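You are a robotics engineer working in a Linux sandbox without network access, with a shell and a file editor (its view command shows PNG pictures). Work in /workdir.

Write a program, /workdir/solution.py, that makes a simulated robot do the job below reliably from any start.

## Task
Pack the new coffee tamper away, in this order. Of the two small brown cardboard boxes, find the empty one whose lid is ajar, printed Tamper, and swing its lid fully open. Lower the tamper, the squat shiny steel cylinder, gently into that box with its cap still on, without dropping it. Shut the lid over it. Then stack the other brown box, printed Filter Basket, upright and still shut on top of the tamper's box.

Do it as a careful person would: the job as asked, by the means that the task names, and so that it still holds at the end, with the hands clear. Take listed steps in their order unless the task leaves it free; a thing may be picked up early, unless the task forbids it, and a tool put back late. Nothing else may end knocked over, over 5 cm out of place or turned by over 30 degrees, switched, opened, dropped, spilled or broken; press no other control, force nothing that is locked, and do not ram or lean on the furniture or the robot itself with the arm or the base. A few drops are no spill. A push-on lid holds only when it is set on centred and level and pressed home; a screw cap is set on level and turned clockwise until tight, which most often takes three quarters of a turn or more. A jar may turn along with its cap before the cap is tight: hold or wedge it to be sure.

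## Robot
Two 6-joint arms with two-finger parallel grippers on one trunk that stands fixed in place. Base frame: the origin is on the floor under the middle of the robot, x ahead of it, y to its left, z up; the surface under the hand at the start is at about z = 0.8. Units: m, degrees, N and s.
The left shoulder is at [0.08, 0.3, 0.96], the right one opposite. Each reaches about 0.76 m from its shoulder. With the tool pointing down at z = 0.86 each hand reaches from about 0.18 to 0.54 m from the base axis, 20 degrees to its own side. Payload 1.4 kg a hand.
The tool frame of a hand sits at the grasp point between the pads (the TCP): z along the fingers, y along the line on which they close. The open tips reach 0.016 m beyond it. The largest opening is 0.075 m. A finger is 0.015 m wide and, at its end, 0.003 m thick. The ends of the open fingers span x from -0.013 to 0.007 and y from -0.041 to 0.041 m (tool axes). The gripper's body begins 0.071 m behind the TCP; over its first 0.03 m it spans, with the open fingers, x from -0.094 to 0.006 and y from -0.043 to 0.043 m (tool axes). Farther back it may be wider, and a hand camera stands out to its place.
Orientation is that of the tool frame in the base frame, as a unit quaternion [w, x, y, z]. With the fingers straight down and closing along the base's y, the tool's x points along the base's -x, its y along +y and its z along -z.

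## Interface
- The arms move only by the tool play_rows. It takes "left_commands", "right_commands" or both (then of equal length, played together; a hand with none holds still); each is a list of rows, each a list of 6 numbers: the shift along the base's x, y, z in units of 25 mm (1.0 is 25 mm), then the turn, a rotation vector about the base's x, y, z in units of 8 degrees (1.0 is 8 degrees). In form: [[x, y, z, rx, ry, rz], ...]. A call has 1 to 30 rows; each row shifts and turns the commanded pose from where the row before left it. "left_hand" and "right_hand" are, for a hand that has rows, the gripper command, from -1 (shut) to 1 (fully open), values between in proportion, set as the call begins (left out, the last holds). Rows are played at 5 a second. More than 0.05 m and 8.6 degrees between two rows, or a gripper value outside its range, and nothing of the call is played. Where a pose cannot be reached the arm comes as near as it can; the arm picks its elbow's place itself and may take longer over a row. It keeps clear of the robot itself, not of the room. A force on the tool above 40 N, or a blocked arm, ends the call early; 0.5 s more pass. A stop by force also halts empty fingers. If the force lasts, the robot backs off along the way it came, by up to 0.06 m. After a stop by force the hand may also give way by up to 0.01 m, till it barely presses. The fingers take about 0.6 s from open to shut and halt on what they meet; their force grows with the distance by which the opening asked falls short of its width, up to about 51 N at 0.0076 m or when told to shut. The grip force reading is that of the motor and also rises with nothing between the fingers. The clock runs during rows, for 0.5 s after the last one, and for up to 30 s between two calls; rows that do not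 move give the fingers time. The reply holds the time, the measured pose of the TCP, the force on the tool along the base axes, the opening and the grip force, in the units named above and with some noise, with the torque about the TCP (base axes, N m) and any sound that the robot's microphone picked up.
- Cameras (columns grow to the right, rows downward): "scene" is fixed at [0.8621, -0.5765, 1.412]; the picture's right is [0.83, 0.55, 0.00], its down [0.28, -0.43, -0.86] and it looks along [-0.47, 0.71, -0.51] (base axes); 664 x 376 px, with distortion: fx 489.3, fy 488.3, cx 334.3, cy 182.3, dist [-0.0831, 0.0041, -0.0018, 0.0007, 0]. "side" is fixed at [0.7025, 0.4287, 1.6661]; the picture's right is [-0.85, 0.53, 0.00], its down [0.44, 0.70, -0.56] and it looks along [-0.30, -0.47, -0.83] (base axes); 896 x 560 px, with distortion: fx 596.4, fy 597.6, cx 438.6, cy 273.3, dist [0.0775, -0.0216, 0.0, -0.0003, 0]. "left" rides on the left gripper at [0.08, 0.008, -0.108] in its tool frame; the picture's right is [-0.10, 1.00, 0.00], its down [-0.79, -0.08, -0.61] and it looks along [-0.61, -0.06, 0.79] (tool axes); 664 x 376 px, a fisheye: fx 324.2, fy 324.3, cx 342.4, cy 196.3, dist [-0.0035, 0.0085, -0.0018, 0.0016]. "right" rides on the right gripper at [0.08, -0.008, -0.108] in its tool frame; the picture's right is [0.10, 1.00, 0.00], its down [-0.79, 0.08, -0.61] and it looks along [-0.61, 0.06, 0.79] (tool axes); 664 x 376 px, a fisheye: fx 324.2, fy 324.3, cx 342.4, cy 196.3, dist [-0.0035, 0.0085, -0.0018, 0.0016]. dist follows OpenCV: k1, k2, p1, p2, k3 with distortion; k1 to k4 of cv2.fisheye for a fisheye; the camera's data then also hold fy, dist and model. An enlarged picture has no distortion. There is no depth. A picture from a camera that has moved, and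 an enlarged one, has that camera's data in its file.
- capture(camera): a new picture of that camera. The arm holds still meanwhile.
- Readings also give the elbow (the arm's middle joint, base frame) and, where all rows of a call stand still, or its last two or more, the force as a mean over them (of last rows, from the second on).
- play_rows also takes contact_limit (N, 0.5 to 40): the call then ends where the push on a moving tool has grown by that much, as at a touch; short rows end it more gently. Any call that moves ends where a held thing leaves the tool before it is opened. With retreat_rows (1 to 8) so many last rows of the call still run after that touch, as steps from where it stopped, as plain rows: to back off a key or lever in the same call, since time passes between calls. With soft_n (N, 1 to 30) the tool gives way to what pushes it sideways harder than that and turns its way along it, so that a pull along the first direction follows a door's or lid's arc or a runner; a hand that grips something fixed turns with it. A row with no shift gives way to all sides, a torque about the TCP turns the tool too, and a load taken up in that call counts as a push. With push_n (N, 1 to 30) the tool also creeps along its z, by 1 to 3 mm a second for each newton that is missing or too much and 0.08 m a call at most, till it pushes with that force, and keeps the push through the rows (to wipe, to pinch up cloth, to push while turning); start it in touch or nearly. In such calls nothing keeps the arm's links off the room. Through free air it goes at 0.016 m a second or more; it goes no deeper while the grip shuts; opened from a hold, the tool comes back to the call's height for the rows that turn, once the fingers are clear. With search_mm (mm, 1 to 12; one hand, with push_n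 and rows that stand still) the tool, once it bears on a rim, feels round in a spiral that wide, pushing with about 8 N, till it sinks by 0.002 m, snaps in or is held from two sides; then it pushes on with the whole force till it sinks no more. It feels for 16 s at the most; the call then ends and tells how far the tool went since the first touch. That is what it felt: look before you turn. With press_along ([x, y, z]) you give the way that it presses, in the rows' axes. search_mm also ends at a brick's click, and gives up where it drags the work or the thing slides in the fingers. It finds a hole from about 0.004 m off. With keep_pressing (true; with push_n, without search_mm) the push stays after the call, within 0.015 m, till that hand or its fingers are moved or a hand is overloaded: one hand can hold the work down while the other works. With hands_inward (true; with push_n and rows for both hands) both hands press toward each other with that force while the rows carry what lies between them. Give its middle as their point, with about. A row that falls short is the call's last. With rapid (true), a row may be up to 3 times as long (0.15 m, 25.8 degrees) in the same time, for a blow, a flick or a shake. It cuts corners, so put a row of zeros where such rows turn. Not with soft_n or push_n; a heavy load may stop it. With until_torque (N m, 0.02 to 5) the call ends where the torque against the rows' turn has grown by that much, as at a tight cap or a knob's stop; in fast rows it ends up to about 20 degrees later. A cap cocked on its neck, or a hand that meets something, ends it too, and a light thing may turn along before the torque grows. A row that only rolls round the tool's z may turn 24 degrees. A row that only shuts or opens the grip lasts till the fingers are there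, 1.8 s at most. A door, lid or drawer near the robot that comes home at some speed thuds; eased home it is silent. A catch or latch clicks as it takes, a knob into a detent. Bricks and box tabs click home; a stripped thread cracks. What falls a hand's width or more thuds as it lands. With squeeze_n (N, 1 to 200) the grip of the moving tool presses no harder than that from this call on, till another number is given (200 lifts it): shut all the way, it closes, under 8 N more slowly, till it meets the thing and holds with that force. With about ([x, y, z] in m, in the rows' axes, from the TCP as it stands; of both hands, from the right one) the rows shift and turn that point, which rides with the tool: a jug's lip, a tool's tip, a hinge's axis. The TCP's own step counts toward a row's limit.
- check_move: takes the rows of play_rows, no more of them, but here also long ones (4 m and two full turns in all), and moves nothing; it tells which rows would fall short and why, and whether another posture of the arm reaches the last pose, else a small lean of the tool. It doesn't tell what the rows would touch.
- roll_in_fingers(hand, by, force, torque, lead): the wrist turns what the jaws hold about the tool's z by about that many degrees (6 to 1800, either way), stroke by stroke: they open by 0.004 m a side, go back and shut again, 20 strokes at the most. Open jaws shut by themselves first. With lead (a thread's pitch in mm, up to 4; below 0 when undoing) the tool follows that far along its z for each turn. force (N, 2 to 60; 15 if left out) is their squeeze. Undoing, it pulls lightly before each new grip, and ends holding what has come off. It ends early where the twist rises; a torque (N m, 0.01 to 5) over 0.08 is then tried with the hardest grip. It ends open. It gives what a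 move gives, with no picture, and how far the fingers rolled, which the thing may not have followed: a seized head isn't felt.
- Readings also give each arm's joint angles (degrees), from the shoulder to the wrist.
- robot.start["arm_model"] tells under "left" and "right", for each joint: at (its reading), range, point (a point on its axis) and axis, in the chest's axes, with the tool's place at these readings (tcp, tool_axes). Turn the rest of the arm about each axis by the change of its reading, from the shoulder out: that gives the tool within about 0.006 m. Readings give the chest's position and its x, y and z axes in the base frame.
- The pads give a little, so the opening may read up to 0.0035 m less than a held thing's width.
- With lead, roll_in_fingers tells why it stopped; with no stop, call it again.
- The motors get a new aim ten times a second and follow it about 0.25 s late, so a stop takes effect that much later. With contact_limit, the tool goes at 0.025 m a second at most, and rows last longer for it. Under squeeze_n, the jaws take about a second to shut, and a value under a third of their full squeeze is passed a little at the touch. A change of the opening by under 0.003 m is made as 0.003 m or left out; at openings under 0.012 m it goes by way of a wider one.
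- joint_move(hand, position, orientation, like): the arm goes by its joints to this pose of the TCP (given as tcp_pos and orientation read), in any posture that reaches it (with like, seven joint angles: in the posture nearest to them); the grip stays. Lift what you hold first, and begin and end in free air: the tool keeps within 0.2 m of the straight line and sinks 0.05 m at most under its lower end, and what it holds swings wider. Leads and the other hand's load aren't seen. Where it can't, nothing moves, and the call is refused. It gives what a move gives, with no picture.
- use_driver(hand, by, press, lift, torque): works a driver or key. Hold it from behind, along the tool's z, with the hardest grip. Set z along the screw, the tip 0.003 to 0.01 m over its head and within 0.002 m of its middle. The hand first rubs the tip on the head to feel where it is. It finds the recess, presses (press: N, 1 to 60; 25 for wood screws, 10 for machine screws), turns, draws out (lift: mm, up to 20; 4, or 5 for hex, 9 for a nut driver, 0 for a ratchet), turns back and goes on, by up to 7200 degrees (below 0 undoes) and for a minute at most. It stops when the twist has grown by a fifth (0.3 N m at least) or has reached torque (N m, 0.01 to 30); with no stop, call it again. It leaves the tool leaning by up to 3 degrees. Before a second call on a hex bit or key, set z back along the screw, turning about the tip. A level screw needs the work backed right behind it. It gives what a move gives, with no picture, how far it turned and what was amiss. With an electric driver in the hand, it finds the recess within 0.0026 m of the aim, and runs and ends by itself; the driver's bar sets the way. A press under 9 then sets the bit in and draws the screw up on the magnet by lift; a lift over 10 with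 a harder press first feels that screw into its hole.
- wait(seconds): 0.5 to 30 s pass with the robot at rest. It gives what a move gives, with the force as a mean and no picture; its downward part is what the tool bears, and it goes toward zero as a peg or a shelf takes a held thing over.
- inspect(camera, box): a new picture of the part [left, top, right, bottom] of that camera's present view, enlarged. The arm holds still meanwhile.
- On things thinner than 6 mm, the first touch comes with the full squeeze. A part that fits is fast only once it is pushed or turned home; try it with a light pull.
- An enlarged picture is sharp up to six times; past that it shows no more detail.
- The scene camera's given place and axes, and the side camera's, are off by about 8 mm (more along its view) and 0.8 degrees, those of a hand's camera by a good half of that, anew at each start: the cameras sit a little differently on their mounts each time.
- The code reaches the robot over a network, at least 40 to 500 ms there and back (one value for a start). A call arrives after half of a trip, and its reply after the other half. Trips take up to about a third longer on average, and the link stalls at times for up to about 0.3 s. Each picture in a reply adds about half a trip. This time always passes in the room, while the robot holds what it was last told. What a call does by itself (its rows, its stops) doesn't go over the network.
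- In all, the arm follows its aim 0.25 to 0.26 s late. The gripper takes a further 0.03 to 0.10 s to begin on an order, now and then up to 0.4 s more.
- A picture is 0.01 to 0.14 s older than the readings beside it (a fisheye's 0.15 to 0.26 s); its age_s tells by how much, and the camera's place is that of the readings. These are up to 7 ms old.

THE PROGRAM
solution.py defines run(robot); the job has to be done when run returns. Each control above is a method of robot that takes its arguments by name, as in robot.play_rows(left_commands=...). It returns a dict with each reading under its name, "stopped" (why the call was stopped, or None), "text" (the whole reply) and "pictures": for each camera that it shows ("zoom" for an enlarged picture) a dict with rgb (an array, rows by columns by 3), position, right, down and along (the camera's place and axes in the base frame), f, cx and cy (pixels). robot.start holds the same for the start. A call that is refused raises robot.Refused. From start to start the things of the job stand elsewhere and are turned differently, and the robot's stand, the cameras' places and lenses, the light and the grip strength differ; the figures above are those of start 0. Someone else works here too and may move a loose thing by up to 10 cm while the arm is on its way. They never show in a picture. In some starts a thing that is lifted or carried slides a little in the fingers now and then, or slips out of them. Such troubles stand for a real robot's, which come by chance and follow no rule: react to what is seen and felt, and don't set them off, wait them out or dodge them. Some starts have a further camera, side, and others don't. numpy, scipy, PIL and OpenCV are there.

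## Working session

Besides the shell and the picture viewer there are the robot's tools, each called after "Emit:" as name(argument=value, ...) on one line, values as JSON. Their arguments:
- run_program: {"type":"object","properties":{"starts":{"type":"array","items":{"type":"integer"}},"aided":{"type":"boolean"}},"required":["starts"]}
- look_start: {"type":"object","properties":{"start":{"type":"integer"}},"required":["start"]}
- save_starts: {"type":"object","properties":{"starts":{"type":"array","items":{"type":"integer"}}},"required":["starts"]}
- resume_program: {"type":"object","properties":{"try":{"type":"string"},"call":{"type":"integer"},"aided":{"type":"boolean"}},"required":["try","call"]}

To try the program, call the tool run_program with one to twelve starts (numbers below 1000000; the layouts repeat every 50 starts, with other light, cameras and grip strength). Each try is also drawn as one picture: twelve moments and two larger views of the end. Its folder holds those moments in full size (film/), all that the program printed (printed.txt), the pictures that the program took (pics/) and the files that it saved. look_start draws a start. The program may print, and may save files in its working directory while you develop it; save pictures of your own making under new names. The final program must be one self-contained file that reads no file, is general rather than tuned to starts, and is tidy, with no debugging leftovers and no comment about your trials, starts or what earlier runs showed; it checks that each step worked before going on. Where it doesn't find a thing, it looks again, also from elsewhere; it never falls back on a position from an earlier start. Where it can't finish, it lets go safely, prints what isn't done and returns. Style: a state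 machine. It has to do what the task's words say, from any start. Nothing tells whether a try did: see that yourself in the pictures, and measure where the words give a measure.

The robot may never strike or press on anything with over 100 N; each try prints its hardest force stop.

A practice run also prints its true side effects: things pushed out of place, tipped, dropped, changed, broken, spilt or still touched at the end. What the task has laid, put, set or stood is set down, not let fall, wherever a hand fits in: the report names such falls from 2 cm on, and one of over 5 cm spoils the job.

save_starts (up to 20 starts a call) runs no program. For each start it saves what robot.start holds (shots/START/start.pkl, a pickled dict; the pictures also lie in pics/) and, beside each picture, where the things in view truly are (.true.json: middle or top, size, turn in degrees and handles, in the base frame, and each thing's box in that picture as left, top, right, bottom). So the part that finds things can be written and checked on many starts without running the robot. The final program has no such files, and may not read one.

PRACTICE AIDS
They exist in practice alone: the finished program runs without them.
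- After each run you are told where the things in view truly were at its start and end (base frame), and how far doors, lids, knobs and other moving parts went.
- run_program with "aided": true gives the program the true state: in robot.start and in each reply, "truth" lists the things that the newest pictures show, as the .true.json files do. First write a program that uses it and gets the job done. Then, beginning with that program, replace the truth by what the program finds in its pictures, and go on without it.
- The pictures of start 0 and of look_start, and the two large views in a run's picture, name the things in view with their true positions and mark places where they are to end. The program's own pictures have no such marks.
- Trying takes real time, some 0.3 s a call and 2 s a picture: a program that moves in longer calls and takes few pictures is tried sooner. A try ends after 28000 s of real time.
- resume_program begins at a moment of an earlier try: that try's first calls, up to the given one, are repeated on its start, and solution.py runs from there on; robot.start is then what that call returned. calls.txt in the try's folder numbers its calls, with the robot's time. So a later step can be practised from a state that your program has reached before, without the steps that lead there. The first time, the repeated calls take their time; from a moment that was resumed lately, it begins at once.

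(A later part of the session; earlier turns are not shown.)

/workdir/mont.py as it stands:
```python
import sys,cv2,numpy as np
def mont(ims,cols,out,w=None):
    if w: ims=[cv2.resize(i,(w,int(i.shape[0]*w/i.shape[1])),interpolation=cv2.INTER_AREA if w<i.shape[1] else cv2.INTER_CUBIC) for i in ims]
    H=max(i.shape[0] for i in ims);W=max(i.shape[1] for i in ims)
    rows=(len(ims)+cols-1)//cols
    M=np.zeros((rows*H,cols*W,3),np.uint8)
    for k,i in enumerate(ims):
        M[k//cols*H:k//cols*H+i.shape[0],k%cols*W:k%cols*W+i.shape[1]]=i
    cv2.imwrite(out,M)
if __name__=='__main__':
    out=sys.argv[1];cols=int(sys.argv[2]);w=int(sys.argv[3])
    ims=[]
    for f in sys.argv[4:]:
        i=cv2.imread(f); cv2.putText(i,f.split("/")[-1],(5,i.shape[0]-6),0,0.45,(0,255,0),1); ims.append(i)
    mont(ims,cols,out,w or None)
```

```bash
cd /workdir && cut -c1-230 runs/012_start0/out.txt | head -150
```

```text
== PREPARE #0
    #1 t3 l n11 [0.3977, 0.3004, 0.9685] lag [0.2 0.2 1.6] F [1.1, 0.3, -2.6] op 0.0751 0.0 | B[417, -29, 834]/0 L44.3 [651, 8, 845]/180
    #3 t7 l n14 [0.2687, 0.3226, 0.9933] lag [ 0.4 -1.8 -3.3] F [1.9, -1.5, 1.3] op 0.0751 0.0 | B[417, -29, 834]/0 L44.3 [651, 8, 845]/180
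    #4 t10 r n11 [0.3966, -0.2994, 0.9679] lag [0.  0.1 1.3] F [-0.5, 0.7, -2.0] op 0.0751 0.0 | B[417, -29, 834]/0 L44.3 [651, 8, 845]/180
    #6 t14 r n14 [0.2688, -0.3213, 0.9925] lag [ 0.3  0.1 -2.5] F [1.2, -0.1, 2.0] op 0.0751 0.0 | B[417, -29, 834]/0 L44.3 [651, 8, 845]/180
== SURVEY #6
  f0 #8 rec tamper box [735.2   4.5 796.5] yaw -77.9 tilt [-0.5  1.3] lid 39.1 m0.20 s0.27 v1.00 ERR [317.7  34.8  -3.5] y-19.9 l-5.2
  f1 #8 rec basket box [727.    9.7 793.4] yaw -5.3 tilt [-0.9  0.8] lid 0.0 m0.21 s0.30 v1.00 ERR [  30.1 -179.5   -6.6] y-21.3 l0.0
  f2 #9 rec tamper box [691.2 189.  804.6] yaw 15.7 tilt [1.2 1.9] lid 0.9 m0.74 s0.77 v1.00 ERR [275.4 220.    4.5] y-16.3 l-43.4
  f3 #9 rec basket box [691.6 187.  795.5] yaw 15.8 tilt [-0.4 -0.5] lid 0.0 m0.80 s0.83 v1.00 ERR [-4.8 -3.6 -4.5] y-0.2 l0.0
  f4 #10 rec tamper box [408.8 -33.7 795.1] yaw -147.8 tilt [-0.4 -0.3] lid 44.5 m0.81 s0.89 v1.00 ERR [-8.6 -5.  -4.9] y0.2 l0.2
  f5 #10 rec basket box [405.9 -37.4 787.7] yaw 32.5 tilt [-1.1 -2.3] lid 0.0 m0.60 s0.67 v1.00 ERR [-291.2 -229.9  -12.3] y16.5 l0.0
  f6 #11 rec tamper [645.    4.  802.5] yaw -0.0 tilt [0.3 0.1] lid 0.0 m0.76 s0.76 v1.00 ERR [-5.7 -3.9 -2.5] y-0.0 l0.0
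== OPEN_LID #12
  plan ('left', 'tilt 30', 'over -6', 0.075)
    #13 t24 l n17 [0.3829, 0.0032, 0.9825] lag [1.4 2.2 3.2] F [-3.1, 2.6, -0.7] op 0.0751 0.1 | B[417, -29, 834]/0 L44.3 [651, 8, 845]/180
  f7 #14 fit tamper box [424.1 -34.3 804.6] yaw -149.2 tilt [-1.7 -0.1] lid 43.8 m0.83 s0.85 v0.92 ERR [ 5.2 -5.4  4.6] y-1.2 l-0.5
  plan ('left', 'tilt 30', 'over -7', 0.075)
    #15 t26 l n3 [0.3999, 0.0049, 0.9965] lag [-2.3 -0.6 -1.4] F [-3.8, 3.4, -1.8] op 0.0751 0.1 | B[417, -29, 834]/0 L44.3 [651, 8, 845]/180
  f8 #16 fit tamper box [426.  -31.2 804.5] yaw -149.0 tilt [-1.8 -0. ] lid 43.8 m0.86 s0.86 v0.82 ERR [ 7.2 -2.3  4.5] y-1.0 l-0.5
    #17 t29 l n9 [0.411, -0.0068, 0.9486] lag [ 0.9  0.6 -0.7] F [-0.5, -0.1, 2.6] op 0.0751 0.1 | B[417, -29, 834]/0 L44.3 [651, 8, 845]/180
    #18 t30 l n2 [0.4116, -0.0065, 0.9461] lag [0.3 0.3 1.8] F [2.1, -2.0, 0.0] op 0.0751 0.1 | B[417, -29, 834]/0 L44.3 [651, 8, 845]/180
    #19 t31 l n2 [0.4124, -0.0058, 0.9481] lag [-0.5 -0.4 -0.2] F [-0.5, 0.9, -1.5] op 0.0751 0.1 | B[417, -29, 834]/0 L44.3 [651, 8, 845]/180
  f9 #20 fit tamper box [424.7 -32.8 804.5] yaw -148.8 tilt [-1.9 -0.4] lid 43.9 m0.85 s0.85 v0.91 ERR [ 5.7 -4.3  4.5] y-0.8 l-0.4
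    #21 t34 l n8 [0.4231, -0.0182, 0.9085] lag [ 0.9 -2.1 -0.8] F [-2.0, 1.5, 1.1] op 0.0751 0.1 | B[417, -29, 834]/0 L44.3 [651, 8, 845]/180
    #22 t36 l n2 [0.4261, -0.0216, 0.9075] lag [-2.1  1.3  0.2] F [-3.0, 3.9, -1.6] op 0.0751 0.0 | B[417, -29, 834]/0 L44.3 [651, 8, 845]/180
    #23 t37 l n2 [0.4235, -0.0199, 0.9048] lag [ 0.5 -0.4  2.9] F [0.3, -0.1, -1.2] op 0.0751 0.0 | B[417, -29, 834]/0 L44.3 [651, 8, 845]/180
    #24 t38 l n2 [0.4237, -0.0196, 0.9091] lag [ 0.3 -0.7 -1.4] F [0.4, -0.5, -0.8] op 0.0751 0.1 | B[417, -29, 834]/0 L44.3 [651, 8, 845]/180
  f10 #25 fit tamper box [423.9 -33.8 804.3] yaw -148.9 tilt [-1.9 -0.4] lid 43.9 m0.81 s0.84 v0.90 ERR [ 4.9 -5.2  4.3] y-0.9 l-0.4
    #26 t40 l n2 [0.4239, -0.0223, 0.9081] lag [-0.5  1.2 -0.5] F [1.5, -1.6, 1.4] op 0.0751 0.1 | B[417, -29, 834]/0 L44.3 [651, 8, 845]/180
    #27 t41 l n2 [0.4226, -0.0201, 0.9071] lag [ 0.8 -1.   0.5] F [0.5, -0.9, -0.3] op 0.0751 0.1 | B[417, -29, 834]/0 L44.3 [651, 8, 845]/180
    #28 t42 l n2 [0.4233, -0.0205, 0.9073] lag [ 0.1 -0.6  0.3] F [-2.4, 1.3, -0.5] op 0.0751 0.0 | B[417, -29, 834]/0 L44.3 [651, 8, 845]/180
  f11 #29 fit tamper box [423.7 -34.2 803.9] yaw -148.9 tilt [-1.9 -0.4] lid 44.0 m0.81 s0.84 v0.90 ERR [ 4.7 -5.7  3.8] y-0.9 l-0.3
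    #30 t44 l n7 [0.4399, -0.0134, 0.9332] lag [-1.   1.5 -2.7] F [-5.4, 4.6, -2.6] op 0.0751 0.1 | B[417, -29, 834]/0 L62.0 [651, 8, 845]/180
    #31 t47 l n7 [0.4576, -0.0009, 0.9491] lag [0.7 1.  0.4] F [-4.5, 3.2, -2.2] op 0.0751 0.0 | B[417, -29, 834]/0 L84.2 [651, 8, 845]/180
    #32 t49 l n8 [0.4808, 0.0134, 0.955] lag [ 0.   0.3 -0.4] F [-6.5, 3.6, -1.8] op 0.0751 0.1 | B[417, -29, 834]/0 L109.0 [651, 8, 845]/180
    #33 t51 l n7 [0.5035, 0.0288, 0.9428] lag [-0.4 -1.8 -0.1] F [-3.5, 2.0, -0.2] op 0.0751 0.0 | B[417, -29, 834]/0 L135.2 [651, 8, 845]/180
    #34 t53 l n6 [0.5177, 0.0366, 0.9242] lag [ 0.6 -0.6  1. ] F [2.4, -2.0, 2.4] op 0.0751 0.1 | B[418, -28, 835]/1 L150.0 [651, 8, 845]/180
    #35 t54 l n3 [0.5073, 0.0315, 0.9242] lag [ 2.  -0.9  6. ] F [-0.5, 0.4, -3.4] op 0.0751 0.0 | B[418, -29, 834]/0 L150.0 [651, 8, 845]/180
    #36 t57 l n8 [0.4926, 0.0437, 0.9926] lag [-3.2  3.4 -4.6] F [0.0, -0.3, -1.8] op 0.0751 0.1 | B[418, -29, 834]/0 L150.0 [651, 8, 845]/180
  f12 #37 fit tamper box [425.7 -26.4 800.9] yaw -148.3 tilt [-1.7 -0.7] lid 151.1 m0.82 s0.82 v0.89 ERR [5.9 1.9 0.9] y-1.3 l1.1
== PICK #37
  plan ('left', 52, (0.032, 0.003, 0.0), -47, 'cost 2.3', False, [0.31, -0.12, 0.8])
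    #38 t61 l n11 [0.6006, 0.0505, 0.9198] lag [ 2.1 -1.  -2.3] F [-3.1, 0.8, 1.8] op 0.0751 0.1 | B[418, -29, 834]/0 L150.0 [651, 8, 845]/180
  f13 #39 fit tamper [658.7   6.8 808.8] yaw -0.0 tilt [-1.5 -1.6] lid 0.0 m0.69 s0.69 v1.00 ERR [ 6.1 -2.9  3.7] y-0.0 l0.0
  plan ('left', 55, (0.032, 0.003, 0.0), -26, 'cost 2.3', False, [0.31, -0.12, 0.8])
    #40 t64 l n9 [0.5988, 0.0333, 0.9144] lag [0.2 0.4 5.6] F [4.3, -1.1, -0.6] op 0.0751 0.0 | B[418, -29, 834]/0 L150.0 [651, 8, 845]/180
  f14 #41 fit tamper [656.1   4.9 810.6] yaw -0.0 tilt [-1.1 -1.6] lid 0.0 m0.62 s0.62 v1.00 ERR [ 4.  -4.8  5.5] y-0.0 l0.0
    #42 t67 l n8 [0.6281, 0.018, 0.894] lag [-1.9 -0.8 -7.3] F [-6.1, 3.1, 0.4] op 0.0751 0.1 | B[418, -29, 834]/0 L150.0 [651, 8, 845]/180
    #43 t68 l n3 [0.6266, 0.0166, 0.8877] lag [-0.4  0.6 -1. ] F [-3.1, 1.3, 1.2] op 0.0751 0.0 | B[418, -29, 834]/0 L150.0 [651, 8, 845]/180
    #44 t69 l n2 [0.6266, 0.0174, 0.8868] lag [-0.4 -0.2 -0.1] F [-0.3, -0.4, 0.9] op 0.0751 0.0 | B[418, -29, 834]/0 L150.0 [651, 8, 845]/180
  f15 #45 fit tamper [655.9   6.2 808.5] yaw -0.0 tilt [ 0.3 -3. ] lid 0.0 m0.60 s0.60 v1.00 ERR [ 5.1 -4.9  3.4] y-0.0 l0.0
    #46 t72 l n8 [0.6526, 0.0049, 0.8527] lag [0.5 0.4 1.6] F [-7.6, 3.9, -0.6] op 0.0751 0.1 | B[418, -29, 834]/0 L150.0 [651, 8, 845]/180
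    #47 t73 l n2 [0.6543, 0.0056, 0.8574] lag [-1.2 -0.3 -3.1] F [3.0, -1.3, 0.3] op 0.0751 0.1 | B[418, -29, 834]/0 L150.0 [651, 8, 845]/180
    #48 t74 l n2 [0.652, 0.0055, 0.8509] lag [ 1.1 -0.2  3.4] F [-0.3, 0.6, 1.9] op 0.0751 0.0 | B[418, -29, 834]/0 L150.0 [651, 8, 845]/180
    #49 t76 l n2 [0.6524, 0.0062, 0.8519] lag [ 0.7 -0.9  2.4] F [-2.9, 1.5, -1.5] op 0.0751 0.1 | B[418, -29, 834]/0 L150.0 [651, 8, 845]/180
  f16 #50 fit tamper [654.3   5.5 809.6] yaw -0.0 tilt [ 0.1 -2.3] lid 0.0 m0.59 s0.59 v0.98 ERR [ 3.4 -5.   4.5] y-0.0 l0.0
    #51 t77 l n2 [0.6506, 0.0052, 0.8503] lag [ 0.8 -0.1  5.1] F [6.6, -4.0, -0.8] op 0.0751 0.0 | B[418, -29, 834]/0 L150.0 [651, 8, 845]/180
    #52 t79 l n3 [0.6509, 0.0057, 0.8528] lag [ 0.5 -0.6  2.6] F [1.3, -0.3, -2.5] op 0.0751 0.0 | B[418, -29, 834]/0 L150.0 [651, 8, 845]/180
    #53 t80 l n2 [0.652, 0.0041, 0.8579] lag [-0.6  1.  -2.5] F [1.0, 0.0, -4.0] op 0.0751 0.0 | B[418, -29, 834]/0 L150.0 [651, 8, 845]/180
    #54 t81 l n2 [0.6529, 0.006, 0.8569] lag [-1.5 -0.9 -1.5] F [6.6, -3.4, -0.2] op 0.0751 0.2 | B[418, -29, 834]/0 L150.0 [651, 8, 845]/180
  f17 #55 fit tamper [655.2   6.2 810.5] yaw -0.0 tilt [-2.5 -0.7] lid 0.0 m0.52 s0.52 v0.99 ERR [ 1.6 -2.5  5.4] y-0.0 l0.0
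    #56 t82 l n2 [0.6489, 0.0072, 0.8531] lag [ 1.3 -0.1  3. ] F [6.0, -3.9, -0.7] op 0.0751 0.1 | B[418, -29, 834]/0 L150.0 [651, 8, 845]/180
    #57 t84 l n2 [0.6496, 0.0069, 0.8579] lag [ 0.6  0.2 -1.8] F [6.3, -3.2, -1.2] op 0.0751 0.0 | B[418, -29, 834]/0 L150.0 [651, 8, 845]/180
    #58 t85 l n2 [0.6498, 0.0067, 0.8583] lag [ 0.4  0.4 -2.2] F [-6.2, 3.1, 0.1] op 0.0751 0.0 | B[418, -29, 834]/0 L150.0 [651, 8, 845]/180
    #59 t86 l n2 [0.6525, 0.0059, 0.8616] lag [-2.3  1.2 -5.5] F [-2.3, 0.2, 1.2] op 0.0751 0.1 | B[418, -29, 834]/0 L150.0 [651, 8, 845]/180
  f18 #60 fit tamper [655.    5.8 808.9] yaw 0.0 tilt [-0.8 -1.8] lid 0.0 m0.56 s0.56 v1.00 ERR [ 3.2 -4.1  3.9] y0.0 l0.0
    #61 t89 l n7 [0.6527, 0.0058, 0.8616] lag [-2.5  1.3 -5.5] F [-3.0, 0.0, 1.4] op 0.0573 51.1 | B[418, -29, 834]/0 L150.0 [651, 8, 845]/179
  f19 #62 fit tamper [655.7   6.2 808.6] yaw 0.0 tilt [ 0.3 -1.5] lid 0.0 m0.52 s0.52 v0.85 ERR [ 4.9 -3.4  3.6] y0.0 l0.0
    #63 t92 l n8 [0.6544, 0.0061, 0.8656] lag [-1.7 -0.3 -1. ] F [4.0, -2.9, -6.4] op 0.0573 50.7 | B[418, -29, 834]/0 L150.0 [652, 9, 846]/179
    #64 t94 l n6 [0.6534, 0.0064, 0.8812] lag [ 1.  -0.3  6.4] F [1.2, -1.0, -7.2] op 0.0573 51.0 | B[418, -29, 834]/0 L150.0 [651, 9, 861]/179
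  f20 #65 fit tamper [647.2  12.7 826. ] yaw 0.8 tilt [11.2 -8.4] lid 0.0 m0.42 s0.42 v0.90 ERR [ 7.9 -5.1  3.2] y0.0 l0.0
== SET_ASIDE #65
    #66 t101 l n29 [0.3051, -0.119, 0.886] lag [ 1.4  1.8 -5.3] F [1.3, 0.0, -2.0] op 0.0573 50.7 | B[418, -29, 834]/0 L150.0 [305, -113, 867]/167
  f21 #67 fit tamper [ 308.5 -125.3  831.8] yaw -33.5 tilt [0.1 2.6] lid 0.0 m0.38 s0.38 v0.88 ERR [ 3.6 -9.6  5.7] y-0.0 l0.0
    #68 t103 l n7 [0.3057, -0.1172, 0.8679] lag [ 0.2 -0.3 -1.4] F [-2.1, 3.2, -3.5] op 0.0573 50.7 | B[418, -29, 834]/0 L150.0 [306, -110, 848]/170
    #69 t105 l n7 [0.3045, -0.1173, 0.8658] lag [ 1.4 -0.2 -1.8] F [-1.4, 2.3, -2.4] op 0.0573 51.0 | B[418, -29, 834]/0 L150.0 [304, -110, 846]/170
    #70 t108 l n7 [0.3053, -0.1183, 0.864] lag [ 0.6  0.8 -2.5] F [-0.8, 1.3, -1.9] op 0.0573 50.8 | B[418, -29, 834]/0 L150.0 [305, -111, 845]/170
    #71 t110 l n7 [0.3056, -0.1189, 0.8639] lag [ 0.3  1.4 -4.9] F [-0.2, 0.3, -0.7] op 0.0573 51.1 | B[418, -29, 834]/0 L150.0 [305, -112, 845]/170
    #72 t112 l n7 [0.3053, -0.1184, 0.8629] lag [ 0.3 -0.5  1. ] F [1.7, -2.4, -3.5] op 0.0573 50.4 | B[418, -29, 834]/0 L150.0 [305, -112, 845]/170
    #73 t114 l n4 [0.3046, -0.1174, 0.8622] lag [ 1.  -1.5  1.7] F [0.5, -0.9, -2.6] op 0.0751 0.2 | B[418, -29, 834]/0 L150.0 [305, -112, 845]/170
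    #74 t116 l n9 [0.2677, -0.0596, 0.9134] lag [-0.3  0.5  0.4] F [2.0, -2.6, -1.5] op 0.0751 0.1 | B[418, -29, 834]/0 L150.0 [305, -112, 845]/170
  f22 #75 fit tamper [ 316.6 -128.   807.3] yaw -32.6 tilt [-0.4 -2.1] lid 0.0 m0.54 s0.54 v0.90 ERR [ 11.2 -18.2   2.3] y-0.0 l0.0
== PICK #75
  plan ('right', 12, (0.053, -0.001, 0.3), 66, 'cost 0.8', True, [0.424, -0.027, 0.802])
    #76 t122 l n21 [0.27, 0.3213, 0.9896] lag [-0.9 -0.5  0.4] F [0.2, -0.1, -2.4] op 0.0751 0.1 | B[418, -29, 834]/0 L150.0 [305, -112, 845]/170
    #77 t125 r n12 [0.3008, -0.1422, 0.9714] lag [-0.4  1.5  1.5] F [-2.2, -1.9, -1.9] op 0.0751 0.2 | B[418, -29, 834]/0 L150.0 [305, -112, 845]/170
  f23 #78 fit tamper [ 311.5 -117.9  797.8] yaw -32.6 tilt [-1.2 -3.4] lid 0.0 m0.56 s0.56 v1.00 ERR [ 5.3 -9.5 -7.3] y-0.0 l0.0
  plan ('right', 12, (0.053, -0.001, 0.3), 68, 'cost 0.5', True, [0.424, -0.027, 0.802])
    #79 t127 r n2 [0.2954, -0.1316, 0.9659] lag [-0.6 -1.  -2.5] F [4.4, 1.1, 0.6] op 0.0751 0.0 | B[418, -29, 834]/0 L150.0 [305, -112, 845]/170
  f24 #80 fit tamper [ 314.2 -114.6  795.7] yaw -32.7 tilt [-3.3 -5.8] lid 0.0 m0.49 s0.49 v1.00 ERR [ 5.7 -8.6 -9.7] y-0.0 l0.0
    #81 t130 r n9 [0.2992, -0.1317, 0.9091] lag [ 0.3  0.5 -0.7] F [2.0, 2.6, 0.9] op 0.0751 0.1 | B[418, -29, 834]/0 L150.0 [305, -112, 845]/170
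  f25 #82 fit tamper [ 309.1 -121.4  799. ] yaw -32.7 tilt [ 1.7 -0.2] lid 0.0 m0.68 s0.68 v1.00 ERR [ 5.9 -9.6 -6. ] y-0.0 l0.0
    #83 t133 r n8 [0.3091, -0.123, 0.8667] lag [-0.7 -0.6  2.2] F [-1.3, -1.8, -1.1] op 0.0751 0.1 | B[418, -29, 834]/0 L150.0 [305, -112, 845]/170
    #84 t134 r n2 [0.3072, -0.1245, 0.8687] lag [1.2 0.9 0.2] F [2.1, 1.7, -1.2] op 0.0751 0.1 | B[418, -29, 834]/0 L150.0 [305, -112, 845]/170
    #85 t135 r n2 [0.3089, -0.1232, 0.8694] lag [-0.5 -0.4 -0.5] F [0.4, -0.8, -1.8] op 0.0751 0.0 | B[418, -29, 834]/0 L150.0 [305, -112, 845]/170
  f26 #86 fit tamper [ 308.9 -120.4  799.9] yaw -32.7 tilt [1.8 0.2] lid 0.0 m0.79 s0.79 v1.00 ERR [ 5.8 -8.1 -5.2] y-0.0 l0.0
    #87 t138 r n7 [0.3086, -0.1228, 0.8694] lag [-0.2 -0.8 -0.5] F [0.8, 1.0, 0.6] op 0.0485 50.8 | B[418, -29, 834]/0 L150.0 [311, -120, 840]/180
  f27 #88 fit tamper [ 309.8 -121.5  800. ] yaw -32.7 tilt [1.9 0.4] lid 0.0 m0.79 s0.79 v0.85 ERR [ 0.7 -1.1 -0.1] y-0.0 l0.0
    #89 t141 r n8 [0.3077, -0.1232, 0.8721] lag [0.9 0.4 0.3] F [0.6, 0.3, -7.2] op 0.0485 50.9 | B[418, -29, 834]/0 L150.0 [310, -120, 842]/180
    #90 t143 r n6 [0.3073, -0.1233, 0.8945] lag [ 0.4  0.1 -0.4] F [-1.2, -1.3, -8.6] op 0.0485 50.9 | B[418, -29, 834]/0 L150.0 [310, -120, 864]/180
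  f28 #91 fit tamper [ 308.3 -122.4  824.3] yaw -32.8 tilt [2.  0.6] lid 0.0 m0.76 s0.76 v0.85 ERR [ 0.4 -1.8  0.3] y-0.0 l0.0
== LOWER_IN #91
    #92 t148 r n17 [0.4349, -0.1057, 0.9588] lag [-0.9 -0.1  1.2] F [6.1, 3.7, -4.1] op 0.0485 50.9 | B[418, -29, 834]/0 L150.0 [438, -103, 929]/178
  f29 #93 fit tamper [ 438.6 -105.3  888.5] yaw -58.5 tilt [-0.  -0.2] lid 0.0 m0.75 s0.75 v0.86 ERR [ 0.6 -2.5 -0.5] y0.0 l0.0
  f30 #93 fit tamper box [420.6 -30.  799.2] yaw -150.3 tilt [0.7 0.5] lid 150.3 m0.73 s0.75 v0.92 ERR [ 3.4 -0.5 -0.8] y-3.3 l0.3
    #94 t151 r n10 [0.4191, -0.0286, 0.9587] lag [-0.2 -0.2 -3.2] F [-3.9, -3.7, -6.4] op 0.0485 50.7 | B[418, -29, 834]/0 L150.0 [423, -27, 928]/179
    #95 t153 r n3 [0.4189, -0.0289, 0.9478] lag [-0.1  0.1  0.7] F [-0.5, -0.4, -4.8] op 0.0485 50.9 | B[418, -29, 834]/0 L150.0 [422, -28, 917]/179
  f31 #96 fit tamper [421.4 -30.  878. ] yaw -60.5 tilt [0.9 0.9] lid 0.0 m0.76 s0.76 v0.85 ERR [ 0.4 -1.   1. ] y0.0 l0.0
  f32 #96 fit tamper box [416.4 -29.5 798.7] yaw -149.8 tilt [0.8 0.2] lid 149.9 m0.81 s0.86 v0.52 ERR [-0.8 -0.3 -1.3] y-2.8 l-0.1
    #97 t155 r n3 [0.4152, -0.0286, 0.9389] lag [-0.5 -0.4  3.5] F [6.1, 4.6, -2.7] op 0.0485 51.4 | B[418, -29, 834]/0 L150.0 [419, -28, 908]/179
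    #98 t156 r n2 [0.4147, -0.0289, 0.9421] lag [ 0.  -0.1  0.3] F [0.9, 1.3, -5.2] op 0.0485 50.5 | B[418, -29, 834]/0 L150.0 [418, -28, 911]/179
  f33 #99 fit tamper [417.4 -29.  872. ] yaw -60.0 tilt [0.8 0.2] lid 0.0 m0.75 s0.75 v0.85 ERR [ 0.3 -0.8  1. ] y0.0 l0.0
  f34 #99 fit tamper box [416.5 -29.3 798.9] yaw -149.8 tilt [0.7 0.2] lid 148.8 m0.89 s0.89 v0.59 ERR [-0.7 -0.1 -1.1] y-2.8 l-1.2
    #100 t158 r n3 [0.4133, -0.0289, 0.9383] lag [ 0.4 -0.3 -1.4] F [5.7, 4.2, -3.6] op 0.0485 51.1 | B[418, -29, 834]/0 L150.0 [417, -28, 907]/179
    #101 t160 r n6 [0.4137, -0.0287, 0.9325] lag [-0.  -0.5 -2.6] F [-2.1, -1.9, -4.2] op 0.0485 51.4 | B[418, -29, 834]/0 L150.0 [417, -27, 902]/179
    #102 t162 r n8 [0.4128, -0.03, 0.9144] lag [0.9 0.8 3.5] F [0.3, 0.7, -4.1] op 0.0485 51.1 | B[418, -29, 834]/0 L150.0 [415, -28, 884]/179
    #103 t165 r n9 [0.414, -0.0289, 0.9019] lag [-0.3 -0.3 -4. ] F [0.6, -0.5, -3.4] op 0.0485 50.6 | B[418, -29, 834]/0 L150.0 [418, -28, 871]/179
    #104 t167 r n8 [0.4138, -0.0297, 0.8787] lag [-0.1  0.5 -1.8] F [-0.8, -0.8, -3.8] op 0.0485 51.1 | B[418, -29, 834]/0 L150.0 [416, -28, 848]/179
    #105 t169 r n7 [0.414, -0.0294, 0.8763] lag [-0.3  0.2 -1.9] F [-1.0, -0.5, -2.5] op 0.0485 51.4 | B[418, -29, 834]/0 L150.0 [417, -28, 846]/179
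    #106 t171 r n7 [0.4154, -0.0287, 0.8733] lag [-1.7 -0.5 -1.4] F [2.8, 3.1, -1.4] op 0.0485 51.3 | B[418, -29, 834]/0 L150.0 [418, -27, 843]/179
    #107 t173 r n7 [0.4153, -0.0287, 0.8732] lag [-1.6 -0.5 -3.8] F [4.8, 3.5, 0.2] op 0.0485 50.6 | B[418, -29, 834]/0 L150.0 [418, -27, 843]/179
    #108 t176 r n7 [0.4154, -0.0286, 0.873] lag [-1.7 -0.6 -6.1] F [5.3, 4.4, 1.5] op 0.0485 50.8 | B[418, -28, 834]/0 L150.0 [418, -27, 843]/179
    #109 t178 r n7 [0.4158, -0.029, 0.8725] lag [-0.4  0.4  0.5] F [-2.4, -1.6, 0.6] op 0.0485 50.9 | B[418, -28, 834]/0 L150.0 [418, -27, 843]/179
    #110 t179 r n4 [0.416, -0.0294, 0.8724] lag [-0.6  0.8  0.6] F [-1.3, 0.0, 0.8] op 0.0522 0.0 | B[417, -28, 834]/0 L150.0 [418, -26, 842]/180
    #111 t182 r n8 [0.4104, -0.034, 0.8842] lag [ 5.6  4.6 13.2] F [-1.6, -1.7, -6.0] op 0.0522 0.0 | B[411, -33, 845]/2 L150.0 [412, -31, 853]/178
    #112 t184 r n6 [0.4041, -0.033, 0.9224] lag [ 0.  -1.5  6.7] F [0.4, -0.9, -7.6] op 0.0529 0.0 | B[405, -33, 882]/3 L150.0 [406, -31, 891]/177
  f35 #113 fit tamper box [416.1 -27.  803.8] yaw -150.5 tilt [-0.2 -0.7] lid 148.5 m0.30 s0.38 v0.81 ERR [ 10.9   5.3 -44.3] y-2.5 l-1.5
LOWER_IN: the tamper box isn't where it was last seen
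== RECOVER #113
    #114 t186 r n7 [0.4046, -0.0314, 0.9161] lag [-0.5 -1.6  6.3] F [0.1, -1.3, -4.2] op 0.0529 0.1 | B[406, -32, 876]/2 L150.0 [407, -30, 885]/178
    #115 t188 r n4 [0.4046, -0.0313, 0.9161] lag [-0.5 -1.7  6.3] F [1.0, -0.7, -4.5] op 0.0533 0.1 | B[406, -32, 876]/2 L150.0 [407, -30, 885]/178
    #116 t190 r n10 [0.3996, -0.03, 0.9849] lag [-3.5 -1.6 -4.5] F [-6.0, -4.9, -8.4] op 0.0533 0.0 | B[401, -29, 945]/2 L150.0 [402, -27, 953]/178
    #117 t195 r n18 [0.2578, -0.3184, 0.9951] lag [11.3 -2.8 -5.1] F [3.0, -1.0, -2.4] op 0.0533 0.1 | B[267, -320, 959]/12 L150.0 [266, -318, 968]/168
== SURVEY #117
  f36 #119 rec tamper box [750.1  28.7 787.8] yaw 44.8 tilt [-0.7 -1.3] lid -1.5 m0.24 s0.40 v1.00 ERR [ 482.3  347.3 -137.2] y26.8 l-151.5
  f37 #119 rec basket box [750.4  30.5 792.3] yaw 43.9 tilt [ 0.7 -0.6] lid 0.0 m0.19 s0.35 v1.00 ERR [  55.2 -160.1   -7.7] y27.9 l0.0
  f38 #120 rec tamper box [691.5 189.  800.9] yaw -74.9 tilt [0.4 0.8] lid 9.5 m0.77 s0.80 v1.00 ERR [ 426.   509.8 -123.1] y-2.9 l-140.5
  f39 #120 rec basket box [691.6 187.  795.5] yaw 15.8 tilt [-0.4 -0.5] lid 0.0 m0.79 s0.83 v1.00 ERR [-4.8 -3.6 -4.5] y-0.2 l0.0
  f40 #121 rec tamper box [ 211.2 -401.5  842.8] yaw -167.8 tilt [-1.7 -3.1] lid 134.1 m0.48 s0.57 v0.56 ERR [-55.6 -84.7 -81.3] y-5.8 l-15.9
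  f41 #121 rec basket box [ 222.3 -418.7  803.7] yaw 55.4 tilt [ 0.3 -0.6] lid 0.0 m0.14 s0.25 v0.74 ERR [-473.4 -609.3    3.7] y39.4 l0.0
  f42 #122 rec tamper [726.1  13.3 792.2] yaw 0.1 tilt [0.6 0.1] lid 0.0 m0.24 s0.24 v1.00 ERR [ 463.7  331.3 -132.8] y0.0 l0.0
  f43 #123 rec tamper [782.5  29.6 795.9] yaw 0.2 tilt [-0.8  1.6] lid 0.0 m0.23 s0.23 v1.00 ERR [ 518.7  349.3 -129.1] y0.0 l0.0
  f44 #124 rec tamper [ 867.3 -217.5  791. ] yaw 0.6 tilt [-1.2  0.4] lid 0.0 m0.09 s0.29 v1.00 ERR [ 603.   100.9 -134. ] y0.0 l0.0
  f45 #125 rec tamper [ 729.8 -464.5  790.7] yaw 0.3 tilt [ 0.3 -1.5] lid 0.0 m0.30 s0.30 v1.00 ERR [ 467.1 -148.1 -134.4] y0.0 l0.0
  f46 #126 rec tamper [666.2  -4.  812.2] yaw 0.2 tilt [-0.4 -0. ] lid 0.0 m0.37 s0.37 v1.00 ERR [ 402.8  313.9 -112.8] y0.0 l0.0
== OPEN_LID #127
  plan ('right', 'tilt 30', 'over -8', 0.0)
    #128 t225 r n14 [0.2298, -0.3617, 1.0556] lag [-0.  -3.4  4.4] F [1.4, 2.0, -8.0] op 0.054 0.0 | B[239, -367, 1019]/18 L150.0 [237, -365, 1027]/162
    #129 t231 r n7 [0.2415, -0.3655, 1.0711] lag [-11.7   0.4 -11.1] F [0.9, 0.9, -0.3] op 0.0007 0.1 | B[231, -375, 834]/0 L149.9 [228, -375, 842]/180 !! ['heard: thud']
```

View /workdir/runs/012_start0/film.png

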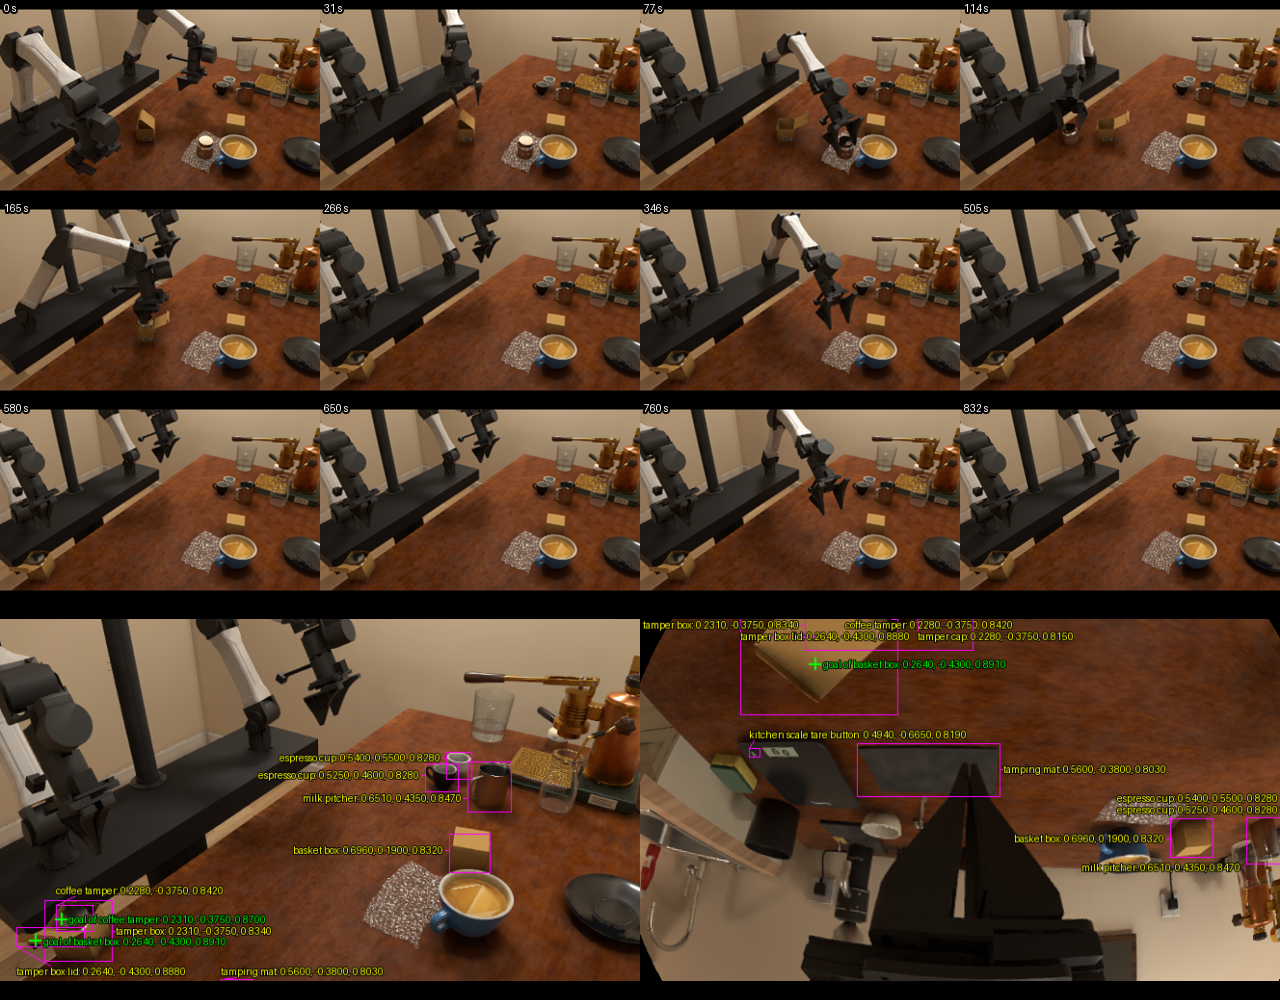

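```bash
cd /workdir && r=runs/012_start0; python3 mont.py v/m.png 4 300 $r/fit_013.jpg $r/fit_016.jpg $r/fit_019.jpg $r/fit_020.jpg $r/fit_021.jpg $r/fit_022.jpg $r/fit_024.jpg $r/fit_026.jpg $r/fit_029.jpg $r/fit_030.jpg $r/fit_034.jpg $r/fit_035.jpg; ls $r | grep -v fit_; ls $r/pics | head -8; python3 - <<'E'
import pickle
log,start=pickle.load(open('runs/012_start0/log.pkl','rb'))
for i in range(70,90):
    n,k,s,p=log[i-1]
    print(i,n,list(p),[(t['centre'],t['tilt']) for t in s['truth'] if t['name']=='coffee tamper'])
E
```

```text
calls.txt
film
film.png
fits.pkl
log.pkl
out.txt
pics
printed.txt
solution.py
000_left.json
000_left.png
000_right.json
000_right.png
000_scene.json
000_scene.png
000_side.json
000_side.png
70 play_rows [] [([0.305, -0.111, 0.845], 170)]
71 play_rows [] [([0.305, -0.112, 0.845], 170)]
72 play_rows [] [([0.305, -0.112, 0.845], 170)]
73 play_rows [] []
74 play_rows [] []
75 capture ['left'] []
76 play_rows [] []
77 play_rows [] []
78 capture ['right'] []
79 play_rows [] []
80 capture ['right'] []
81 play_rows [] []
82 capture ['right'] []
83 play_rows [] []
84 play_rows [] []
85 play_rows [] []
86 capture ['right'] []
87 play_rows [] [([0.311, -0.12, 0.84], 180)]
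88 capture ['right'] [([0.311, -0.12, 0.84], 180)]
89 play_rows [] [([0.31, -0.12, 0.842], 180)]
```

View /workdir/v/m.png

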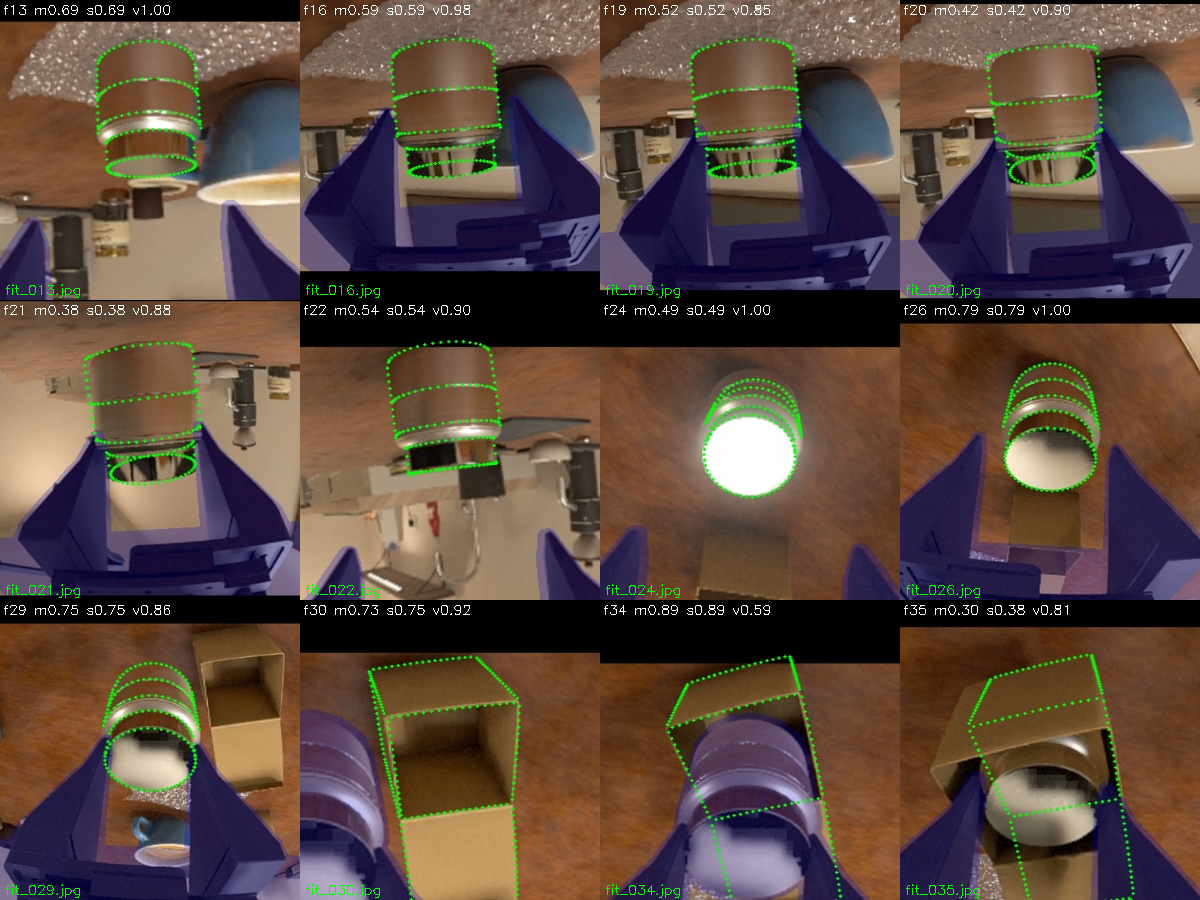

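```bash
cd /workdir && cat fric.py; cat devlib.py; cat off.py; sed -n 1,30p runs/012_start0/calls.txt | cut -c1-200
```

```text
import pickle,sys
for f in('head','vision','arm'):exec(open(f'src/{f}.py').read())
ims=[]
for run in sys.argv[2:]:
    log,st=pickle.load(open(run+'/log.pkl','rb'));side=sys.argv[1]
    rd=dict(st);a=Arm(None,side,rd)
    p,R=a.p,a.R;D=[];q0=a.kin.inverse(p,R)[0];c0=q0
    for i,(name,k,s,pics) in enumerate(log):
        if name!='play_rows' or side+'_commands' not in k: continue
        for r in k[side+'_commands']:
            r=np.array(r);p=p+r[:3]*.025;R=rotvec(np.radians(r[3:]*8))@R
        rd.update(s)
        qc=a.kin.inverse(p,R)[0];q=a.kin.inverse(a.p,a.R)[0]
        D.append((q-q0,qc-q));q0=q
    D=np.degrees(np.array(D))
    for j in range(6):
        im=np.full((220,220,3),255,np.uint8);cv2.line(im,(110,0),(110,220),(200,200,200));cv2.line(im,(0,110),(220,110),(200,200,200))
        for n,(x,y) in enumerate(D[:,:,j]): cv2.circle(im,(int(110+np.clip(x*50,-105,105)),int(110-y*60)),2,(255,0,0) if n<47 else (0,0,255),-1)
        cv2.putText(im,'j%d'%(j+1),(3,14),0,.5,(0,0,0));ims.append(im)
from mont import mont
mont(ims,6,'v/m.png')
import json,glob,pickle,cv2,numpy as np
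from mont import mont
def loadpic(f):
    p=json.load(open(f[:-4]+'.json'));p['rgb']=cv2.imread(f)[:,:,::-1].copy();return p
def quatR(q):
    from scipy.spatial.transform import Rotation as Rot
    return Rot.from_quat([q[1],q[2],q[3],q[0]]).as_matrix()
def overlay(v,items,size=420,rad=0.085,text=''):
    c=v.pixels(items[0][1].at([0,0,0.055]));r=rad*v.scale(items[0][1].at([0,0,0.055]));S=size/2/r
    M=np.array([[S,0,size/2-S*c[0]],[0,S,size/2-S*c[1]]])
    im=(255*(v.rgb[:,:,::-1]/255.)**0.75).astype(np.uint8);im[v.blocked>0]=im[v.blocked>0]*0.7+np.array([60,0,0])
    im=cv2.warpAffine(im,M,(size,size),flags=cv2.INTER_CUBIC)
    for (m,p),col in zip(items,((0,255,0),(255,255,0),(255,0,255))):
        P,T,k,vis=m.outline(p.local(v.p),p.lid)
        for u in v.pixels(p.at(P[vis])): cv2.circle(im,tuple(((u@M[:,:2].T+M[:,2])*4).round().astype(int)),4,col,-1,cv2.LINE_AA,2)
    cv2.putText(im,text+' s%.2f v%.2f'%(items[0][1].support,items[0][1].seen),(3,14),0,0.45,(255,255,255),1)
    return im
def truth_pose(ns,T,name):
    Pose,az=ns['Pose'],ns['about_z'];t=T[name]
    if name=='coffee tamper': return Pose(np.r_[t['centre'][:2],t['foot_top_z'][1]-0.065])
    l=T.get(name+' lid',{})
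    return Pose(np.r_[t['centre'][:2],t['foot_top_z'][0]],az(np.radians(t['yaw']+90)),np.radians(l.get('now',0)))
import pickle,sys,glob,time
from devlib import *;from tab import truth
for f in('head','vision','arm','plan'):exec(open(f'src/{f}.py').read())
def setup(s):
    st=pickle.load(open(f'shots/{s}/start.pkl','rb'));T=truth(s)
    arms=[Arm(None,x,dict(st)) for x in('left','right')]
    box=Thing('tamper box',Box(.066,.068,.068))
    tm=Thing('coffee tamper',Tamper(),.049,50,5.5,((.032,.003,0),(.053,-.001,.3)))
    bb=Thing('basket box',Box(.068,.068,.064,True),.068,12,.5,((.034,.002,0),(.046,.002,.3),(.046,-.016,1)))
    for t in(box,tm,bb):t.pose=truth_pose(globals(),T,t.name)
    tb=Table([box,tm,bb]);vs=[View(st['pictures'][c]) for c in CAMS]
    for v in vs:
        for a in arms:a.mask(v)
        tb.carve(v)
    return st,arms,tb,box,tm,bb,vs
CAMS=('scene','side')
1 2.9 s play_rows
2 3.1 s capture
3 6.9 s play_rows
4 9.8 s play_rows
5 10.1 s capture
6 13.9 s play_rows
7 14.1 s capture
8 14.5 s inspect
9 15.9 s inspect
10 17.1 s inspect
11 18.9 s inspect
12 19.5 s capture
13 23.9 s play_rows
14 24.2 s capture
15 26.0 s play_rows
16 26.2 s capture
17 29.0 s play_rows
18 30.2 s play_rows
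19 31.3 s play_rows
20 31.6 s capture
21 34.3 s play_rows
22 35.5 s play_rows
23 36.7 s play_rows
24 37.8 s play_rows
25 38.1 s capture
26 39.5 s play_rows
27 40.7 s play_rows
28 41.8 s play_rows
29 42.1 s capture
30 44.5 s play_rows
```

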